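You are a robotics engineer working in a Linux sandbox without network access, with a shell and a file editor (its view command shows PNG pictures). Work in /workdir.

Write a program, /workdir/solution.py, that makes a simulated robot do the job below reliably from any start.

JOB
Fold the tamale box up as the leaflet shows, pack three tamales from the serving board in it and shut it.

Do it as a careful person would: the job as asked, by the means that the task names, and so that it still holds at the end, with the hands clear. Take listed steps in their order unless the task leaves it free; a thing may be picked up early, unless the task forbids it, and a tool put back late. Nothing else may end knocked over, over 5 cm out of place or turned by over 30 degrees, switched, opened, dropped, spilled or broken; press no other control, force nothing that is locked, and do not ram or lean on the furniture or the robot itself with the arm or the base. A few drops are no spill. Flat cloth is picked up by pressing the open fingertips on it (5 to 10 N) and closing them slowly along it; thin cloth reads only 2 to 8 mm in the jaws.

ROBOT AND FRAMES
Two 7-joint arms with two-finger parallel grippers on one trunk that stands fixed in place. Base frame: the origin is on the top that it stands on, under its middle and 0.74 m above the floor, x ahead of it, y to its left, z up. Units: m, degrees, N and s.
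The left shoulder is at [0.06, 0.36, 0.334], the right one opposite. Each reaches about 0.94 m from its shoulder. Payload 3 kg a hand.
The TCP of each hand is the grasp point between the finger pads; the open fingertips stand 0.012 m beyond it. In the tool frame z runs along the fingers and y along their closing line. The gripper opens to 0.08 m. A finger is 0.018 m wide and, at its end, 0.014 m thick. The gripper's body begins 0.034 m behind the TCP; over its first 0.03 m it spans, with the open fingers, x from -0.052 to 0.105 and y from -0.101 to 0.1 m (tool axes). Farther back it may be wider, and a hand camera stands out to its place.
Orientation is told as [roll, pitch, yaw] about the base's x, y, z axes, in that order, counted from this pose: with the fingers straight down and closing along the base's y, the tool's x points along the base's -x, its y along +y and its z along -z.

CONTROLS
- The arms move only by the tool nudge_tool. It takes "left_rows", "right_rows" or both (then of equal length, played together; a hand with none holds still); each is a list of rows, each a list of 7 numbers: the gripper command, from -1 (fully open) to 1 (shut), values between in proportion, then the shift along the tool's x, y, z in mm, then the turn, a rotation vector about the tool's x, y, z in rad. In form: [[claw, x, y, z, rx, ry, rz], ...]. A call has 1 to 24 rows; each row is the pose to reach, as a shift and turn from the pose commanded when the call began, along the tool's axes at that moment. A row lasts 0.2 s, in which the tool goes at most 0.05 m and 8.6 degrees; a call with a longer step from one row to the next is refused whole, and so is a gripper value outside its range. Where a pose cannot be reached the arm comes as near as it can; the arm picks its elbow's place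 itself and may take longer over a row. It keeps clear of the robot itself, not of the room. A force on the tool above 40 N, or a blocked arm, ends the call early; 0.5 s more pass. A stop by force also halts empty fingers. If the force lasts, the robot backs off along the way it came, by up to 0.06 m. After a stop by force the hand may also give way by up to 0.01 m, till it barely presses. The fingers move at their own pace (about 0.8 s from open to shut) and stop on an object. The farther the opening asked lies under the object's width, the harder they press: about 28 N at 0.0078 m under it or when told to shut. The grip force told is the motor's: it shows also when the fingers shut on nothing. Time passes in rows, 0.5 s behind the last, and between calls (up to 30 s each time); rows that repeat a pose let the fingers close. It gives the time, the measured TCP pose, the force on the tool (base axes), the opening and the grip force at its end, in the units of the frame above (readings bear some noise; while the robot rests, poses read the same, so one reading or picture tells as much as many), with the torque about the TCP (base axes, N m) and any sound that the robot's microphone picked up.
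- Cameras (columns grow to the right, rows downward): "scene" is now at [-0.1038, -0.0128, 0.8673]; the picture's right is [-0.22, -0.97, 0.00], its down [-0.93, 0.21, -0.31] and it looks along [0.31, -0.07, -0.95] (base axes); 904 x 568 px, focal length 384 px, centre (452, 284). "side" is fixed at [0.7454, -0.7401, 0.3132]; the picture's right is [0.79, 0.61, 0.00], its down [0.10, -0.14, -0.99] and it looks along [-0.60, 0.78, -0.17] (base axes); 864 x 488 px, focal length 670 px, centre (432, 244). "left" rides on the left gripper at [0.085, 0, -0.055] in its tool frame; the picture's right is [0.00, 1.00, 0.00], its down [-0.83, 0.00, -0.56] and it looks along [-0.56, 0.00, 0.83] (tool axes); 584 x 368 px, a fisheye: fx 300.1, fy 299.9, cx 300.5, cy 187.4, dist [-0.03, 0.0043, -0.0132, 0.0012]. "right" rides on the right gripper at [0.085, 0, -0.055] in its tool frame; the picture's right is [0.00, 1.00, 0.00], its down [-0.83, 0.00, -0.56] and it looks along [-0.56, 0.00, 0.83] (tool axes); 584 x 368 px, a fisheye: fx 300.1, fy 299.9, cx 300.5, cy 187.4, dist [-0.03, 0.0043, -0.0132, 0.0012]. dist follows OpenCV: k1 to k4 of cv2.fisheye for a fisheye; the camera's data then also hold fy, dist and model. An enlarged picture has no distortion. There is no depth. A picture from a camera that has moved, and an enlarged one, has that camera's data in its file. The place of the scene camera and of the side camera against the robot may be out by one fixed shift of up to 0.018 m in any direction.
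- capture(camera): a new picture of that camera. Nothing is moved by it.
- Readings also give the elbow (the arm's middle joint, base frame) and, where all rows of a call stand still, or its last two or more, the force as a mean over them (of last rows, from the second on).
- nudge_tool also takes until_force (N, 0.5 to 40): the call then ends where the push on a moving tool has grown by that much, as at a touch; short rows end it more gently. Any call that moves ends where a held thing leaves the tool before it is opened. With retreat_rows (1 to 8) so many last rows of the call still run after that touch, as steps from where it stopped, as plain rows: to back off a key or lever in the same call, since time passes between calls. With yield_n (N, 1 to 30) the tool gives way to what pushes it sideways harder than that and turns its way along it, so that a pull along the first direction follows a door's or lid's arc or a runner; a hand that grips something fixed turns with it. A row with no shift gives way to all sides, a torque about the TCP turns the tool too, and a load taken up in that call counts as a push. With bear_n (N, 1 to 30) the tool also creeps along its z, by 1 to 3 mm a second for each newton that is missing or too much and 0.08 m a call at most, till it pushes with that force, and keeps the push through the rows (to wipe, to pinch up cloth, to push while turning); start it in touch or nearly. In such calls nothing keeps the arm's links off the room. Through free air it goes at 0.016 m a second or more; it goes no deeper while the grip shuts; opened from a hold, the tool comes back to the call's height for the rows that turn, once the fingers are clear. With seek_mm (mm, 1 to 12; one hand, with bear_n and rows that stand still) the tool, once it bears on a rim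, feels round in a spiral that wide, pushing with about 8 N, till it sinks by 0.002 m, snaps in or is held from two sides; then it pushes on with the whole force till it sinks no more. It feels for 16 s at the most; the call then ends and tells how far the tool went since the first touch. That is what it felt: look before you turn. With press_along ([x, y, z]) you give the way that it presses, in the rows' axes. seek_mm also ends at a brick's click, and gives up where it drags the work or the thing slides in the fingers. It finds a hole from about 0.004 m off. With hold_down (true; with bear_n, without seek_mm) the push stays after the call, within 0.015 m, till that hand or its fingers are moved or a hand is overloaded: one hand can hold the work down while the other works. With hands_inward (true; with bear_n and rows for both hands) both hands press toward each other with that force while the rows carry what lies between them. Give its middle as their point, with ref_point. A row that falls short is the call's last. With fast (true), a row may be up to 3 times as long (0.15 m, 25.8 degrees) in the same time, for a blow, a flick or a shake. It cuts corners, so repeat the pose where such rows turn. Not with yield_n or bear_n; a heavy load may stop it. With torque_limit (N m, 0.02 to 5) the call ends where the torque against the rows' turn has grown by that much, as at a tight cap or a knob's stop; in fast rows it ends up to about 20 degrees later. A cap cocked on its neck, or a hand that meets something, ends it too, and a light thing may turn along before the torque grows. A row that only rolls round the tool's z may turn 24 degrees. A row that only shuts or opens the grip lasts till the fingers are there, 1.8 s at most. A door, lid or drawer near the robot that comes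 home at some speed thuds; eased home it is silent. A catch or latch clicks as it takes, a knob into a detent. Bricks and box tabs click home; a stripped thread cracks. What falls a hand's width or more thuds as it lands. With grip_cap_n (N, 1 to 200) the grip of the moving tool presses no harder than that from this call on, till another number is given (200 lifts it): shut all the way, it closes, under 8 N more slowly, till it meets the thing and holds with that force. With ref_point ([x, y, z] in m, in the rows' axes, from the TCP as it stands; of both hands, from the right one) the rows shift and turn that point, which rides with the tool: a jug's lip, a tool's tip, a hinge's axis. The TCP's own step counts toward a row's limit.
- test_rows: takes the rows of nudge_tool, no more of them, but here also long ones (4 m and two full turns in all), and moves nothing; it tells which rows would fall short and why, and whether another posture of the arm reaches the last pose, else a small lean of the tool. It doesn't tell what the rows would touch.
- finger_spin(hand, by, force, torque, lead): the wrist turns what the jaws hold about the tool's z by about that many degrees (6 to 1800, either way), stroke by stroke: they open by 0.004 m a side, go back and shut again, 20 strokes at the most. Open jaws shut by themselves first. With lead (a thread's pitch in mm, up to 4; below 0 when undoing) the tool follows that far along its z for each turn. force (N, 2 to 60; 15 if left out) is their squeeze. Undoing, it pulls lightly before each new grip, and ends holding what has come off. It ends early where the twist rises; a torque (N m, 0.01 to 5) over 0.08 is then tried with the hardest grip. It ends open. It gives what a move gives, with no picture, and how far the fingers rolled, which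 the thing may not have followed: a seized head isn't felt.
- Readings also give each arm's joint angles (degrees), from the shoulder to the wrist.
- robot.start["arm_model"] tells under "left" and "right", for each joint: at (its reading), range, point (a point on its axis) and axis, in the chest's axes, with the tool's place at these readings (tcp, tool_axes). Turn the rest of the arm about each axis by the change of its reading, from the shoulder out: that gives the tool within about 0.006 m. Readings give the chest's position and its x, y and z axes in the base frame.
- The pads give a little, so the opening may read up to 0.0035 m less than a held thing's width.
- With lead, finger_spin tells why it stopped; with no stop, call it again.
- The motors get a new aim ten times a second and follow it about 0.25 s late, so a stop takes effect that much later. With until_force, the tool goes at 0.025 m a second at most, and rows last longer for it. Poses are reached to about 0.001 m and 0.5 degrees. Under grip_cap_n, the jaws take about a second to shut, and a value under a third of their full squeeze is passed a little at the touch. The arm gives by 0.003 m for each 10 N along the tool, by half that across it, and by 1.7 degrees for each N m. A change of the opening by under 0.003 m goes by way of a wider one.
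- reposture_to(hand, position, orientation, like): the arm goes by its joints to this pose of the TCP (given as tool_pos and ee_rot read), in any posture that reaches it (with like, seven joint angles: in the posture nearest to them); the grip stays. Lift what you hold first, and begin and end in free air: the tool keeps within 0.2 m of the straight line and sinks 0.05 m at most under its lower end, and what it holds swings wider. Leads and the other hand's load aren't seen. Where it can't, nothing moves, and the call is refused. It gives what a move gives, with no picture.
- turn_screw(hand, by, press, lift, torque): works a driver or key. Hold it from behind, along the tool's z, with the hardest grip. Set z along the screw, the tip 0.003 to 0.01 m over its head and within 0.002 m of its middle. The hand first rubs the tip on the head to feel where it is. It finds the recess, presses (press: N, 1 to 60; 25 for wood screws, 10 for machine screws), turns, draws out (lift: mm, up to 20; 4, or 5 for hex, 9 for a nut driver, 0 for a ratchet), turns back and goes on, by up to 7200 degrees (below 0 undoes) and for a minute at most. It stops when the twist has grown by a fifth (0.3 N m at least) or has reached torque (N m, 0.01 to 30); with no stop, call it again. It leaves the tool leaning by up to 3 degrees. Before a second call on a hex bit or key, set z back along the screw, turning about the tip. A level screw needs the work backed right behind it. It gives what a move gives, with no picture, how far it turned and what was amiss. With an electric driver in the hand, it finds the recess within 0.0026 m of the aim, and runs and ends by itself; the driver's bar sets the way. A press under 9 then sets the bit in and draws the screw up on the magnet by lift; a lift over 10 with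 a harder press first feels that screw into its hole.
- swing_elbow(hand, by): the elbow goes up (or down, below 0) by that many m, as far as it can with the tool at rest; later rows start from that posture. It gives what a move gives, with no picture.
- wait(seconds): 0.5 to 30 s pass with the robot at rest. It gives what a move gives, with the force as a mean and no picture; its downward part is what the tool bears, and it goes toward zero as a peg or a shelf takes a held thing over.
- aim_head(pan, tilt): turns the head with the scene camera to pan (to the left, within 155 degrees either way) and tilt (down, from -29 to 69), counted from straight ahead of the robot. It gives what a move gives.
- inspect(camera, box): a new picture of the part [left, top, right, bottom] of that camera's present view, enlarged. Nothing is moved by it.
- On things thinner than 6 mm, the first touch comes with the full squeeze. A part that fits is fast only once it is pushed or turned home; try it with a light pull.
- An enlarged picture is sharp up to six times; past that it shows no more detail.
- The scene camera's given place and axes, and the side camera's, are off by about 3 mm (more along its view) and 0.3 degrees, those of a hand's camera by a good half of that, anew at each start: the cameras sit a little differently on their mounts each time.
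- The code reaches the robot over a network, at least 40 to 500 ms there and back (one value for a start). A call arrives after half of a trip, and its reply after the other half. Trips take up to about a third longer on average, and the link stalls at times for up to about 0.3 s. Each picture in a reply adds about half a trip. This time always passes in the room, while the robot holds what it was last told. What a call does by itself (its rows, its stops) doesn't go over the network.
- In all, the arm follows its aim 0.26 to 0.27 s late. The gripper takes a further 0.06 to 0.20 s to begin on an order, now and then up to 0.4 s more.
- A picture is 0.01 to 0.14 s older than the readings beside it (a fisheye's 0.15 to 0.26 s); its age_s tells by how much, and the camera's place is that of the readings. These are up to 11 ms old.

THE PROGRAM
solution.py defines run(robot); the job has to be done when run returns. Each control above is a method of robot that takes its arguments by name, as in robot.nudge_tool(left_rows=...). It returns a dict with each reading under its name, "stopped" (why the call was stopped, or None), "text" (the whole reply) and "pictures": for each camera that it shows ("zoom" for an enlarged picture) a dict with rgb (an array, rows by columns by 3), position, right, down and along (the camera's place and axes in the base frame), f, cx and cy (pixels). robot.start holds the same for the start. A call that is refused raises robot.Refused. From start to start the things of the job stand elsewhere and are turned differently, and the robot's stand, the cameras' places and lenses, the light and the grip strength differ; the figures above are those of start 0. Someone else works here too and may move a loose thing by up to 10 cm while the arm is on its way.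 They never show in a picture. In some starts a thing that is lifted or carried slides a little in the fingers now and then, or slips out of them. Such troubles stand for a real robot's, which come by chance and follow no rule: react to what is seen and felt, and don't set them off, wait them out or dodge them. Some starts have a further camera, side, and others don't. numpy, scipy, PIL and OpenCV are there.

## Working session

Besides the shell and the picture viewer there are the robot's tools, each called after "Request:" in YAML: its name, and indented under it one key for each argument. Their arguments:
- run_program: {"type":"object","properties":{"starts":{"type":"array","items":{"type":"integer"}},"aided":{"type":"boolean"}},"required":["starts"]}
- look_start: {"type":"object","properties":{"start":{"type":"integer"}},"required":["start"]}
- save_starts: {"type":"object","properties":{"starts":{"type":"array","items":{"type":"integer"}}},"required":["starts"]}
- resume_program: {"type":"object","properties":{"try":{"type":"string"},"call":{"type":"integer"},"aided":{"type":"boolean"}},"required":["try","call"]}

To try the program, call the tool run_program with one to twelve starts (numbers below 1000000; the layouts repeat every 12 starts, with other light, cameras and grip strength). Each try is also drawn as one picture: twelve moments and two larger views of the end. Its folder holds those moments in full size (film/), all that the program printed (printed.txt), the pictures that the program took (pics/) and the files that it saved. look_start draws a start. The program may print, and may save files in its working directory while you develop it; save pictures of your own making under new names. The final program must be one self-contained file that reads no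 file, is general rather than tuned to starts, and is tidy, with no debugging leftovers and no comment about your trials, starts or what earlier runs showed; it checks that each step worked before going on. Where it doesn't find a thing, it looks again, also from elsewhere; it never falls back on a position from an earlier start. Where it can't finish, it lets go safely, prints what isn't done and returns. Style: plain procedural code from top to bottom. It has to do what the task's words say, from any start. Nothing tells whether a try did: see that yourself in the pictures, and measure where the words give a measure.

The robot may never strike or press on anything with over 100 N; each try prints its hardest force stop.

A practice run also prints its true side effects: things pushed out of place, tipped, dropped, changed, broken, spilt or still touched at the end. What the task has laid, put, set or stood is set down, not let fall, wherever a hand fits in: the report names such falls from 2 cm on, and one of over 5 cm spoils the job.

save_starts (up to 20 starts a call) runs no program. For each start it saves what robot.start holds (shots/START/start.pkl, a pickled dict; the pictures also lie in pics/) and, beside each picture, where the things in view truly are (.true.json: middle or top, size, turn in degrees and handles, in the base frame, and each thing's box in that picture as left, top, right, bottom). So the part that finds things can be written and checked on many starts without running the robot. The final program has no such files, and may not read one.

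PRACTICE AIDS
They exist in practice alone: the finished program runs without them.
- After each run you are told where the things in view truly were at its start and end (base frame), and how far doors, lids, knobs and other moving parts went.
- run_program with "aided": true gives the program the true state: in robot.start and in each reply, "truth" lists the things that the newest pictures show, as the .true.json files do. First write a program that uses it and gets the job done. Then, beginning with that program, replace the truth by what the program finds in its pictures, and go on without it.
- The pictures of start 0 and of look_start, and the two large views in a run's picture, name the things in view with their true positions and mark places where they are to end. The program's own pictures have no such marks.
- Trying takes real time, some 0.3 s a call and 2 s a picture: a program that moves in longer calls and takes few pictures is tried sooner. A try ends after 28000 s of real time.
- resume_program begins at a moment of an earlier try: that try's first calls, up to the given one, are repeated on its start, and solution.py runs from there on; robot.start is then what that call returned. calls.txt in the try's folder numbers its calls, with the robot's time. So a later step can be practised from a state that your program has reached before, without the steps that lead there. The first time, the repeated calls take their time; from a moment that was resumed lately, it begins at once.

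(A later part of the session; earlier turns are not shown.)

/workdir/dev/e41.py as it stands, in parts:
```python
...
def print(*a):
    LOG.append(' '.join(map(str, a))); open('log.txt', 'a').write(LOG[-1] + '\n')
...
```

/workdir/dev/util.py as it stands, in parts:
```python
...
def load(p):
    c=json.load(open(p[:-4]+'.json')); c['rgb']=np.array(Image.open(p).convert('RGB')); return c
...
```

View /tmp/m.png

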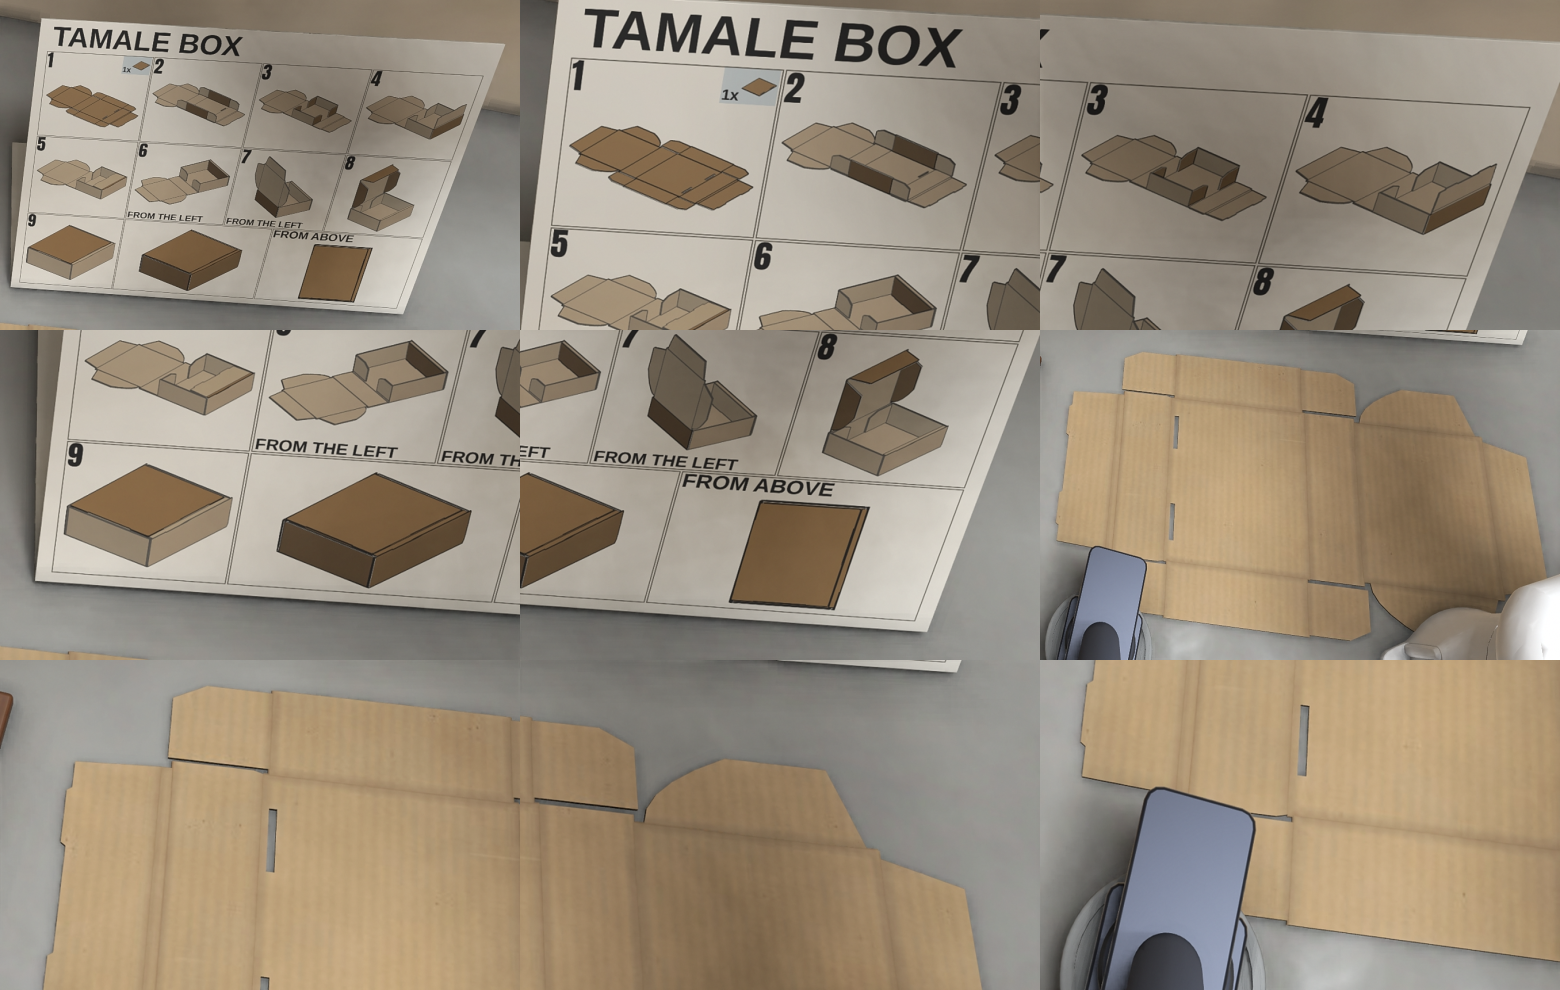

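```bash
cd /workdir; cat dev/mock.py; cat runs/082_start12/log.txt | cut -c1-190 | sed -n 52,70p; grep -h -B2 -A2 -i "box=" runs/025_start9/printed.txt | cut -c1-170 | head -20; cat runs/025_start9/calls.txt | head -20 | cut -c1-150
```

```text
"""kinematic stand-in: python3 dev/mock.py eN [foot] ; prints clearances per tagged move (canonical frame, m=+1)"""
import sys; sys.path.insert(0, '/workdir/dev')
from kin import *
HAND = np.array([[0, y, -57, 23] for y in np.linspace(-77, 77, 9)] + [[0, y, -82, 28] for y in np.linspace(-72, 72, 7)] + [[-36, 0, -60, 17], [90, 0, -62, 16], [65, 0, -72, 9], [40, 0, -82, 12], [-30, -30, -125, 28]], float)
def parts(h, q, w=0):
    p, R, P, A = fk(h, q); out = {}
    def cap(n, a, b, r): out[n] = np.array([np.r_[x, r] for x in np.linspace(a, b, max(2, int(np.linalg.norm(b - a) / 22)))])
    u = (P[2] - P[1]) / np.linalg.norm(P[2] - P[1]); f = A[4] * np.sign(A[4] @ (P[4] - P[3])); side = -A[5] if h == 'L' else A[5]
    cap('col', P[0] - [0, 0, 300], P[0], 62); cap('l2', P[1] - 60 * A[1], P[1] + 60 * A[1], 60); cap('l3', P[1], P[2] - 70 * u, 60)
    cap('elb', P[3] - 55 * A[3], P[3] + 55 * A[3], 58); cap('fore', P[4] - 310 * f, P[4] - 210 * f, 58)
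    cap('strip', P[4] - 200 * f + 70 * side, P[4] - 60 * f + 80 * side, 28); cap('wrist', P[4] + 70 * side, P[4] - 10 * side, 50)
    z = R[:, 2]; cap('l7', p - 260 * z, p - 140 * z, 44)
    H = np.vstack([HAND[:-1], [[0, s * (w / 2 + 7), zz, 9] for s in (1, -1) for zz in (3, -12, -26)]])
    out['hand'] = np.c_[H[:, :3] @ R.T + p, H[:, 3]]
    return out
def flat(d, keys=None):
    keys = keys or list(d); return np.vstack([d[k] for k in keys]), sum(([k] * len(d[k]) for k in keys), [])
def near(a, b):
    D = np.linalg.norm(a[0][:, None, :3] - b[0][None, :, :3], axis=2) - a[0][:, None, 3] - b[0][None, :, 3]
    i, j = np.unravel_index(D.argmin(), D.shape); return D[i, j], a[1][i] + '/' + b[1][j]
POLES = (np.vstack([np.c_[np.linspace([0, 0, 0], [-104, s * 20, 867], 45), np.full(45, 13)] for s in (1, -1)] + [[[0, 0, z, 37] for z in (10, 35, 60, 85)]]), [''] * 94)
TRAY = {'box': None}
RIM = np.array([[x, -72, 50, 4] for x in np.linspace(-87, 87, 16)] + [[s * 86.5, y, 52, 2] for s in (1, -1) for y in np.linspace(-70, 72, 14)], float)
def clear(q, w, foot, hands='LF'):
    d = {h: parts(h, q[h], w[h]) for h in 'LF'}; a = {h: flat(d[h]) for h in 'LF'}
    out = {'arms': near(a['L'], a['F'])}
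    for h in hands:
        out[h + 'pole'] = near(a[h], POLES)
        out[h + 'self'] = near(flat(d[h], ['strip', 'wrist', 'l7', 'hand']), flat(d[h], ['col', 'l2', 'l3']))
        b = a[h][0]; zc = np.clip((b[:, 2] + 0.5 * (b[:, 0] - foot)) / 1.25, 0, 265)
        e = np.linalg.norm(b[:, :3] - np.c_[foot + 0.5 * zc, np.clip(b[:, 1], -40, 420), zc], axis=1) * np.where((b[:, 0] > foot + 0.5 * b[:, 2]) & (b[:, 2] < 265) & (b[:, 1] > -40), -1, 1) - b[:, 3]
        out[h + 'leaf'] = (e.min(), a[h][1][e.argmin()])
        if TRAY['box'] is not None:
            bx = TRAY['box'](); c_, s_ = np.cos(np.radians(bx[2])), np.sin(np.radians(bx[2])); rim = RIM.copy(); rim[:, :2] = RIM[:, :2] @ [[c_, s_], [-s_, c_]] + bx[:2]
            body = d[h]['hand'][:20]; out[h + 'tray'] = near((body, ['body'] * 16 + ['black', 'cam', 'arm', 'arm']), (rim, [''] * len(rim)))
        out[h + 'table'] = ((d[h]['hand'][:20, 2] - d[h]['hand'][:20, 3]).min(), '')
        m = np.minimum(q[h] - LO, HI - q[h]); out[h + 'lim'] = (m.min(), f'j{m.argmin() + 1}')
    return out
LIMIT = {'arms': 25, 'pole': 24, 'self': 53, 'leaf': 12, 'lim': 6, 'tray': 3, 'table': 8}
class Mock:
    class Refused(Exception): pass
    def __init__(s, foot=350):
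        s.q = {'L': np.array([25.11, 8.71, 4.27, 111.68, -0.74, 59.64, 29.68]), 'F': np.array([1.94, -18.21, 4.53, 147.43, 1.82, 50.75, 5.11])}
        s.w = {'L': 80, 'F': 80}; s.t = 0; s.foot = foot; s.worst = {}; s.start = s.read()
    def read(s):
        r = {'t': s.t, 'stopped': None, 'text': '', 'truth': []}
        for h, n in (('L', 'left'), ('F', 'right')):
            p, R, P, A = fk(h, s.q[h])
            r.update({n + '_tool_pos': p / 1000, n + '_ee_rot': Rot.from_matrix(R @ DOWN).as_euler('xyz', degrees=True), n + '_opening': s.w[h] / 1000,
                      n + '_wrist_force': np.zeros(3), n + '_grasp_force': 0, n + '_joint angles': s.q[h], n + '_elbow': P[3] / 1000})
        return r
    def note(s, hands):
        for k, v in clear(s.q, s.w, s.foot, hands).items():
            if k not in s.worst or v[0] < s.worst[k][0]: s.worst[k] = v
    def nudge_tool(s, left_rows=None, right_rows=None, **kw):
        rows = {h: r for h, r in (('L', left_rows), ('F', right_rows)) if r}; base = {h: fk(h, s.q[h])[:2] for h in rows}; last = None
        for i in range(len(next(iter(rows.values())))):
            for h in rows:
                r = rows[h][i]; p, R = base[h]; goal = (p + R @ r[1:4], R @ Rot.from_rotvec(r[4:]).as_matrix()); cur = fk(h, s.q[h])[:2]
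                n = 1 + int(np.linalg.norm(goal[0] - cur[0]) / 15)
                for t in np.linspace(0, 1, n + 1)[1:]:
                    q = ik(h, between(cur, goal, t), s.q[h])
                    if q is None: s.worst[h + 'lim'] = (-99, 'ik')
                    else: s.q[h] = q
                s.w[h] = (1 - r[0]) * 40
            s.t += 0.2
            qq = np.r_[s.q['L'], s.q['F']]
            if last is None or np.abs(qq - last).max() > 1.5: s.note(list(rows)); last = qq
        s.note(list(rows)); s.t += 0.9
        return s.read()
    def wait(s, seconds): s.t += seconds + 0.5; return s.read()
    def capture(s, camera): return s.read()
    def swing_elbow(s, hand, by):
        h = 'L' if hand == 'left' else 'F'; goal = fk(h, s.q[h])[:2]; z = lambda q: fk(h, q)[2][3][2]; want = z(s.q[h]) + 1000 * by
        prev = None; extra = {}
        for k in range(150):
            v = np.linalg.svd(jac(h, s.q[h])[2])[2][-1]; v = v * (np.sign(v[6] - v[4]) * -np.sign(by) if prev is None else np.sign(v @ prev)); prev = v
            q = ik(h, goal, s.q[h] + 3 * v)
            if (z(s.q[h]) - want) * np.sign(by) > -5: break
            if by > 0 and z(q) < z(s.q[h]) + 0.15 * (abs(v[0]) < 0.6): extra = {'out of reach': 1}; break
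            s.q[h] = q
            if k % 3 == 0: s.note([h])
        s.t += 1.3; return {**s.read(), **extra}
    def reposture_to(s, hand, position, orientation, like):
        h = 'L' if hand == 'left' else 'F'; goal = (1000 * np.array(position), Rot.from_euler('xyz', orientation, degrees=True).as_matrix() @ DOWN)
        q1 = ik(h, goal, like); q0 = s.q[h]
        a = fk(h, q0)[0]; dev = np.zeros(3)
        for t in np.linspace(0, 1, 20):
            s.q[h] = q0 + t * (q1 - q0); s.note([h]); d = fk(h, s.q[h])[0] - a - t * (goal[0] - a); dev = max(dev, d, key=np.linalg.norm)
        if np.linalg.norm(dev) > 40: print('   wander', np.round(dev))
        s.t += 4; return s.read()
    def report(s):
        bad = [f"{k}={v[0]:.0f}({v[1]})" for k, v in s.worst.items() if v[0] < LIMIT.get(k, LIMIT.get(k[1:]))]
        s.worst = {}; return ' '.join(bad)
if __name__ == '__main__':
    exec(open('/workdir/dev/base.py').read()); exec(open('/workdir/dev/ops.py').read()); exec(open(f'/workdir/dev/{sys.argv[1]}.py').read())
    def show(tag, hands):
        bad = S.robot.report()
        if bad or (tag and len(sys.argv) > 3): print(f"{tag:8s} t={S.last['t']:.0f}", *[f"{h}{np.round(measured(h)[0]).astype(int).tolist()} q{np.round(S.robot.q[h]).astype(int).tolist()}".replace(', ', ',') for h in hands], '!!' * bool(bad), bad)
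    def aided_begin(robot): begin(robot, 1); S.box = np.array([139, 133, 6.0]); S.mock = True; S.foot = robot.foot
    def locate(): pass
    def posture(h): pass
    def snap(*a): pass
    real_slide = slide
    def slide(goal, *a): real_slide(goal, *a); S.box = S.box + (goal - S.box) / 1.1
    main(Mock(float(sys.argv[2]) if len(sys.argv) > 2 else 350))
earmax t=257 F=[21.2 -56.4 29.3] e=[-0.1 0.2 -0.4] f=[0.1 -0.9 0.2] q4,5=147,-106  | Nfe=-16 Ns=79 Ffe=130 Fs=89 box=[198.0 90.0 -4.0]
earoff t=260 F=[41.1 -110.3 82.1] e=[-0.4 -0.3 0.1] f=[-0.6 0.1 0.0] q4,5=157,-96  | Nfe=-16 Ns=79 Ffe=67 Fs=89 box=[199.0 89.0 -3.0]
carry t=264 L=[83.2 47.8 23.6] e=[-0.3 -0.2 0.3] f=[0.0 0.2 0.8] q4,5=164,-105  | Nfe=-16 Ns=79 Ffe=67 Fs=93 box=[225.0 149.0 16.0]
ear60 t=272 F=[-23.8 -91.4 34.2] e=[-0.3 -0.8 0.1] f=[-1.2 0.0 0.2] q4,5=142,-90  | front=-2 Nfe=77 Ns=82 Ffe=67 Fs=93 box=[226.0 149.0 17.0] tilt=1
earmax t=275 F=[-20.6 -54.3 39.7] e=[0.3 -0.4 -0.4] f=[-0.1 -0.8 -0.4] q4,5=138,-83  | front=-2 Nfe=120 Ns=79 Ffe=67 Fs=93 box=[225.0 150.0 16.0] tilt=1
earoff t=278 F=[-41.1 -107.6 92.2] e=[-0.1 -0.5 -0.2] f=[0.0 0.8 -0.5] q4,5=153,-64  | front=-2 Nfe=61 Ns=78 Ffe=67 Fs=93 box=[225.0 150.0 16.0] tilt=1
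carry t=282 L=[86.5 47.8 23.2] e=[0.0 -0.2 -0.3] f=[-0.3 -0.2 0.2] q4,5=164,-79  | Nfe=61 Ns=78 Ffe=67 Fs=89 box=[227.0 133.0 16.0]
bear t=284 L=[86.3 47.6 19.2] e=[-0.2 -0.4 0.6] f=[-0.1 0.4 5.5] q4,5=163,-82  | Nfe=61 Ns=78 Ffe=67 Fs=89 box=[226.0 133.0 16.0]
bear t=286 L=[86.2 47.5 16.0] e=[-0.3 -0.5 0.6] f=[-0.6 -0.2 5.8] q4,5=163,-84  | Nfe=61 Ns=78 Ffe=67 Fs=89 box=[226.0 133.0 16.0]
bear t=287 L=[85.9 47.6 13.8] e=[-0.6 -0.4 1.5] f=[-0.7 0.3 6.5] q4,5=162,-85  | Nfe=61 Ns=78 Ffe=67 Fs=90 box=[226.0 133.0 16.0]
land t=295 F=[-15.0 -210.0 0.2] e=[-0.0 0.0 0.9] f=[0.1 -0.5 4.0] q4,5=153,-68  | Nfe=61 Ffe=67 Fs=90 box=[226.0 133.0 16.0]
push t=300 F=[-15.3 -196.3 0.2] e=[-0.3 -1.0 -0.4] f=[-1.3 -4.4 0.8] q4,5=152,-66  | Nfe=61 Ffe=67 Fs=90 box=[226.0 133.0 16.0]
arc t=304 F=[-15.8 -182.5 44.5] e=[-0.8 -1.0 -0.7] f=[-1.2 -3.5 -0.4] q4,5=156,-46  | front=10 inner=14 Nfe=61 Ns=78 Ffe=67 Fs=88 top=16 box=[226.0 134.0 16.0]
B t=307 F=[-15.0 -144.3 56.0] e=[-0.0 -0.3 1.0] f=[-0.6 -2.1 2.2] q4,5=152,-43  | inner=13 Nfe=61 Ns=78 Ffe=67 Fs=90 top=73 box=[226.0 134.0 16.0]
drop t=312 F=[-14.8 -151.4 13.7] e=[0.2 -0.4 -0.3] f=[1.2 0.5 0.9] q4,5=149,-57  | Nfe=61 Ns=78 Ffe=67 Fs=90 top=35 box=[226.0 133.0 16.0]
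pinch t=315 F=[-14.2 -127.1 39.1] e=[0.8 -0.1 0.1] f=[0.3 -0.1 0.2] q4,5=149,-49  | front=8 inner=10 Nfe=61 Ns=78 Ffe=67 Fs=89 top=71 box=[226.0 133.0 16.0]
0.0028
lift t=318 F=[-14.9 -112.2 76.1] e=[0.1 -0.3 0.7] f=[2.5 1.0 -4.5] q4,5=150,-35  | back=2 front=42 inner=3 Nfe=68 Ns=72 Ffe=86 Fs=90 top=42 box=[225.0 132.0 16.0] tilt=3
lift t=321 F=[-15.2 -75.9 91.3] e=[-0.2 -0.4 0.8] f=[2.0 -2.8 -3.1] q4,5=145,-33  | back=2 front=82 inner=-7 Nfe=86 Ns=71 Ffe=89 Fs=90 top=14 box=[225.0 133.0 15.0] tilt=2
 t=4 F=[41.3 -251.4 156.7] e=[41.3 -251.4 81.7] f=[-0.6 -0.1 -0.1] stopped in row 6 (right hand): the force on the tool passed its limit at 50 N (the readings are from af
    L q [19, -15, 3, 152, 7, 45, -44] elbow [52, 355, 664]
    F q [26, -9, 25, 157, 10, 29, 6] elbow [64, -317, 659]
drag t=12 F=[-45.7 -45.8 3.4] e=[0.8 -1.2 2.2] f=[2.0 0.4 7.2]  | box=[34.0 143.0 4.0]
   SHORT  [('left ', "row 4 (row 4: the arm would meet the robot's body; short by 0.01 m and 2.0 degrees)")]
    L q [18, -16, 3, 153, 6, 45, -43] elbow [47, 360, 660]
--
    L q [18, -16, 3, 153, 6, 44, -43] elbow [47, 360, 660]
    F q [35, 32, 51, 134, -47, 34, 118] elbow [193, -184, 573]
   SNAP box=[34.0 143.0 4.0]
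ABORTED
1 2.5 s nudge_tool
2 4.2 s nudge_tool
3 6.8 s nudge_tool
4 9.0 s nudge_tool
5 12.2 s nudge_tool
6 13.4 s nudge_tool
7 14.5 s wait
8 16.9 s nudge_tool
9 17.7 s nudge_tool
10 17.8 s capture
```

```bash
cd /workdir; for r in runs/082_start*; do echo "$r $(tail -2 $r/log.txt | cut -c1-200 | tr '\n' ' ')"; done; grep -h "^drop.*front" runs/082_start*/log.txt | cut -d'|' -f2; python3 - <<'E'
import pickle
d=pickle.load(open('/workdir/shots/0/start.pkl','rb')); print([k for k in d])
E
```

```text
runs/082_start12 aside t=800 L=[81.9 236.8 270.2] e=[0.1 -0.2 0.2] f=[0.6 -0.1 1.4] q4,5=151,-19  | back=88 lid=92 lidflap=88 Fbe=89 Fwg=94 MOVED serving board [-1.0 -4.0 0.0] box=[248.0 -58.0 -4.0] LOCATE back=88 lid=92 lidflap=88 Fbe=89 Fwg=94 box=[248.0 -58.0 -4.0] 
runs/082_start13     F q [-32, 40, 66, 156, -86, 32, 25] elbow [294, -416, 550] ABORTED 
runs/082_start14 aside t=790 L=[82.9 237.1 270.2] e=[0.1 0.1 0.2] f=[1.0 -0.3 0.2] q4,5=151,-19  | Fbe=89 Fwg=94 lid=48 lidflap=59 box=[248.0 -68.0 -7.0] LOCATE Fbe=89 Fwg=94 lid=48 lidflap=59 box=[248.0 -68.0 -7.0] 
runs/082_start15     F q [30, 34, 39, 141, -64, 23, 104] elbow [230, -197, 561] ABORTED 
runs/082_start16 aside t=843 L=[84.5 236.5 270.0] e=[-0.3 0.4 0.0] f=[-0.2 -0.5 -0.4] q4,5=152,-19  | back=88 Fbe=90 Fwg=96 lid=92 lidflap=87 box=[251.0 -56.0 -6.0] LOCATE back=88 Fbe=90 Fwg=96 lid=92 lidflap=87 box=[251.0 -56.0 -6.0] 
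runs/082_start17     F q [-107, 38, 124, 161, -30, 58, 17] elbow [76, -533, 608] ABORTED 
runs/082_start18     F q [31, 44, 59, 122, -54, 48, 43] elbow [238, -167, 531] ABORTED 
runs/082_start20     F q [-107, 38, 124, 161, -30, 58, 17] elbow [79, -535, 608] ABORTED 
runs/082_start21 aside t=753 L=[82.3 234.4 270.4] e=[0.4 0.4 0.4] f=[-0.4 0.4 0.5] q4,5=151,-19  | Fbe=89 Fwg=93 lid=48 lidflap=60 box=[248.0 -65.0 -6.0] LOCATE Fbe=89 Fwg=93 lid=48 lidflap=60 box=[248.0 -65.0 -6.0] 
runs/082_start22     F q [34, 37, 40, 136, -60, 26, 103] elbow [230, -181, 547] ABORTED 
runs/082_start23     F q [-107, 38, 124, 161, -30, 58, 17] elbow [77, -535, 611] ABORTED 
runs/082_start31 aside t=740 L=[81.3 235.9 270.1] e=[-0.5 -0.1 0.1] f=[-1.1 -0.4 -0.4] q4,5=152,-19  | back=88 Fbe=90 Fwg=95 lid=92 lidflap=87 box=[248.0 -60.0 -4.0] LOCATE back=88 Fbe=90 Fwg=95 lid=92 lidflap=87 box=[248.0 -60.0 -4.0] 
['stopped', 'text', 't', 'left_tool_pos', 'left_ee_rot', 'left_wrist_force', 'left_ft_torque', 'left_opening', 'left_grasp_force', 'left_joint angles', 'left_elbow', 'right_tool_pos', 'right_ee_rot', 'right_wrist_force', 'right_ft_torque', 'right_opening', 'right_grasp_force', 'right_joint angles', 'right_elbow', 'chest position', 'chest axes', 'head pan, tilt', 'pictures', 'arm_model']
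```

```bash
cd /workdir; for r in runs/082_start{13,14,16,18,21,31}; do echo "== $r"; sed -n '/^r-42/,/^aside/p' $r/log.txt | sed -e 's/ q4,5=[-0-9,]*//; s/ e=\[[^]]*\]//; s/Nbe=[-0-9]* //; s/Ffe=[0-9]* Fs=[0-9]* //; s/in row.*| /STOP | /' | cut -c1-150; done
```

```text
== runs/082_start13
r-42,21.5 t=309 F=[-44.7 -67.2 18.9] f=[0.9 2.1 -0.7]  | front=90 inner=63 Nfe=90 Ns=90 top=96 box=[229.0 130.0 17.0]
shut t=313 F=[-44.6 -71.7 23.0] f=[2.1 3.4 0.5]  | back=2 front=89 inner=84 Nfe=90 Ns=89 top=83 box=[229.0 128.0 17.0] tilt=2
OPENING 18.2
CLICKS 0
open t=314 F=[-44.8 -66.8 19.4] f=[-0.7 1.1 0.9]  | front=88 inner=69 Nfe=90 Ns=89 top=86 box=[230.0 129.0 17.0] tilt=1
shut t=318 F=[-44.6 -72.3 23.2] f=[-0.7 1.8 -0.1]  | back=2 front=89 inner=96 Nfe=90 Ns=88 top=75 box=[230.0 129.0 17.0] tilt=2
OPENING 15.0
CLICKS 0
open t=319 F=[-44.8 -66.9 19.5] f=[-0.9 1.1 0.4]  | front=88 inner=78 Nfe=89 Ns=88 top=78 box=[229.0 130.0 17.0] tilt=1
shut t=323 F=[-46.0 -72.5 23.3] f=[-0.6 0.2 -0.7]  | front=90 inner=108 Nfe=90 Ns=88 top=73 box=[228.0 131.0 16.0] tilt=1
OPENING 9.299999999999999
light t=325 F=[-45.5 -72.3 23.5] f=[-1.1 -1.4 -1.1]  | front=90 inner=107 Nfe=90 Ns=88 top=73 box=[229.0 131.0 16.0] tilt=1
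OPENING 0.0097 9.7
down t=329 F=[-44.2 -71.9 11.8] f=[-0.9 0.2 0.4] touch | front=90 inner=94 Nfe=90 Ns=89 top=86 box=[229.0 132.0 16.0]
CLICKS 2
open t=330 F=[-44.8 -66.0 22.7] f=[0.1 0.5 -0.2]  | front=90 inner=94 Nfe=90 Ns=89 top=86 box=[229.0 132.0 16.0]
aside t=338 F=[3.8 -377.6 190.2] f=[-0.3 0.5 -0.1]  | box=[229.0 132.0 16.0]
== runs/082_start14
r-42,21.5 t=328 F=[-44.1 -66.2 19.5] f=[2.6 2.4 -1.1]  | front=90 inner=61 Nfe=90 Ns=90 top=97 box=[228.0 130.0 17.0]
shut t=331 F=[-43.4 -70.2 23.0] f=[2.7 3.8 -0.8]  | front=89 inner=78 Nfe=90 Ns=89 top=87 box=[229.0 129.0 17.0] tilt=1
OPENING 19.400000000000002
CLICKS 0
open t=333 F=[-44.6 -67.1 20.4] f=[-0.4 0.6 0.4]  | front=88 inner=65 Nfe=90 Ns=89 top=89 box=[229.0 129.0 17.0]
shut t=337 F=[-44.9 -71.7 23.6] f=[0.3 1.8 -0.1]  | front=89 inner=94 Nfe=90 Ns=88 top=76 box=[229.0 130.0 17.0] tilt=1
OPENING 15.2
CLICKS 0
open t=338 F=[-44.7 -66.9 20.3] f=[-0.5 2.0 -0.2]  | front=88 inner=75 Nfe=90 Ns=88 top=80 box=[229.0 130.0 17.0]
shut t=343 F=[-45.4 -72.6 24.9] f=[-1.2 -0.0 -0.5]  | front=90 inner=108 Nfe=90 Ns=88 top=72 box=[228.0 131.0 16.0] tilt=1
OPENING 9.1
light t=344 F=[-45.5 -72.6 24.6] f=[-1.2 -0.2 -0.5]  | front=90 inner=106 Nfe=90 Ns=88 top=74 box=[228.0 131.0 16.0] tilt=1
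OPENING 0.0095 9.3
down t=348 F=[-43.8 -72.2 11.9] f=[-1.1 0.5 1.1] touch | front=90 inner=95 Nfe=90 Ns=89 top=86 box=[228.0 132.0 16.0]
CLICKS 2
open t=350 F=[-45.7 -65.5 22.2] f=[-0.7 0.6 0.4]  | front=90 inner=94 Nfe=90 Ns=89 top=86 box=[228.0 132.0 17.0]
aside t=359 F=[4.2 -377.5 190.1] f=[-0.0 0.6 0.7]  | box=[228.0 132.0 16.0]
== runs/082_start16
r-42,21.5 t=344 F=[-43.9 -65.5 22.2] f=[3.7 3.9 -0.0]  | front=90 inner=62 Nfe=90 Ns=90 top=97 box=[227.0 131.0 16.0]
shut t=348 F=[-45.0 -71.4 25.4] f=[0.9 1.1 0.6]  | front=90 inner=109 Nfe=90 Ns=88 top=71 box=[226.0 132.0 16.0]
OPENING 9.0
light t=350 F=[-44.9 -71.3 25.4] f=[0.2 0.6 0.1]  | front=90 inner=109 Nfe=90 Ns=88 top=71 box=[226.0 132.0 16.0]
OPENING 0.0091 15.3
down t=354 F=[-44.2 -70.2 12.6] f=[-0.8 -4.2 23.9]  | front=90 inner=97 Nfe=90 Ns=89 top=83 box=[226.0 132.0 16.0]
CLICKS 2
open t=357 F=[-45.1 -66.9 22.0] f=[-0.5 0.8 0.4]  | front=90 inner=94 Nfe=90 Ns=89 top=86 box=[226.0 132.0 16.0]
aside t=366 F=[3.8 -377.9 190.1] f=[0.2 0.2 0.8]  | box=[226.0 132.0 16.0]
== runs/082_start18
r-42,21.5 t=375 F=[-44.7 -66.2 22.5] f=[0.6 1.8 -0.0]  | front=90 inner=61 Nfe=90 Ns=90 top=97 box=[227.0 130.0 17.0] tilt=1
shut t=379 F=[-44.6 -70.3 25.4] f=[1.9 4.0 -0.2]  | front=89 inner=74 Nfe=90 Ns=90 top=89 box=[227.0 128.0 17.0] tilt=1
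OPENING 19.099999999999998
CLICKS 0
open t=380 F=[-44.6 -66.5 22.2] f=[-0.3 1.0 1.7]  | front=88 inner=62 Nfe=90 Ns=90 top=91 box=[228.0 130.0 17.0]
shut t=384 F=[-45.5 -70.6 25.4] f=[0.7 2.4 0.5]  | front=89 inner=88 Nfe=90 Ns=89 top=80 box=[227.0 130.0 17.0] tilt=1
OPENING 16.2
CLICKS 0
open t=386 F=[-45.0 -65.9 21.7] f=[-0.9 1.2 0.6]  | front=88 inner=71 Nfe=89 Ns=89 top=82 box=[227.0 130.0 17.0]
shut t=390 F=[-45.1 -71.0 26.9] f=[0.7 2.5 -0.3]  | front=89 inner=94 Nfe=90 Ns=88 top=76 box=[227.0 130.0 17.0] tilt=1
OPENING 14.7
CLICKS 0
open t=392 F=[-44.8 -66.1 22.2] f=[-0.2 1.0 -0.3]  | front=88 inner=75 Nfe=89 Ns=88 top=80 box=[227.0 131.0 17.0]
shut t=397 F=[-44.9 -71.4 28.6] f=[-0.8 0.2 -0.3]  | front=90 inner=107 Nfe=90 Ns=88 top=70 box=[227.0 131.0 16.0] tilt=2
OPENING 10.8
CLICKS 0
open t=398 F=[-44.8 -65.6 22.7] f=[0.3 0.7 -0.4]  | front=90 inner=108 Nfe=90 Ns=88 top=70 box=[226.0 132.0 16.0]
aside t=407 F=[4.0 -378.0 190.2] f=[0.0 0.0 -0.4]  | box=[226.0 132.0 16.0]
== runs/082_start21
r-42,21.5 t=319 F=[-44.9 -66.0 21.8] f=[1.3 2.2 -0.1]  | front=90 inner=62 Nfe=90 Ns=90 top=97 box=[228.0 131.0 17.0]
shut t=323 F=[-45.2 -71.0 24.4] f=[0.1 1.5 0.1]  | front=90 inner=108 Nfe=90 Ns=88 top=72 box=[227.0 132.0 16.0]
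OPENING 8.9
light t=324 F=[-45.4 -71.0 24.6] f=[-0.1 0.8 -1.7]  | front=90 inner=108 Nfe=90 Ns=88 top=72 box=[227.0 132.0 16.0]
OPENING 0.0094 17.5
down t=329 F=[-44.4 -69.8 12.4] f=[-1.7 -4.1 24.8]  | front=90 inner=96 Nfe=90 Ns=89 top=84 box=[227.0 133.0 16.0]
CLICKS 2
open t=331 F=[-44.8 -66.2 22.3] f=[0.4 -0.3 0.1]  | front=90 inner=91 Nfe=90 Ns=89 top=88 box=[227.0 133.0 16.0]
aside t=339 F=[4.1 -378.3 189.9] f=[0.4 -0.2 0.1]  | box=[227.0 133.0 16.0]
== runs/082_start31
r-42,21.5 t=302 F=[-45.7 -66.4 21.1] f=[-0.1 1.2 -0.1]  | front=89 inner=63 Nfe=90 Ns=90 top=96 box=[228.0 131.0 17.0]
shut t=307 F=[-45.6 -71.3 24.0] f=[-2.6 -1.2 -0.3]  | front=90 inner=106 Nfe=90 Ns=89 top=75 box=[228.0 132.0 16.0] tilt=1
OPENING 9.299999999999999
light t=308 F=[-46.0 -71.5 24.5] f=[-2.2 -0.6 -1.3]  | front=90 inner=106 Nfe=90 Ns=89 top=75 box=[228.0 132.0 16.0] tilt=1
OPENING 0.0092 17.5
down t=312 F=[-44.4 -69.8 12.4] f=[-2.2 -2.8 24.2] touch | front=90 inner=97 Nfe=90 Ns=89 top=84 box=[228.0 133.0 16.0]
CLICKS 2
open t=314 F=[-44.7 -66.1 22.1] f=[0.1 0.3 0.1]  | front=90 inner=96 Nfe=90 Ns=89 top=84 box=[228.0 133.0 16.0]
aside t=322 F=[4.4 -377.7 190.0] f=[0.1 -0.0 0.1]  | box=[228.0 133.0 16.0]
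```

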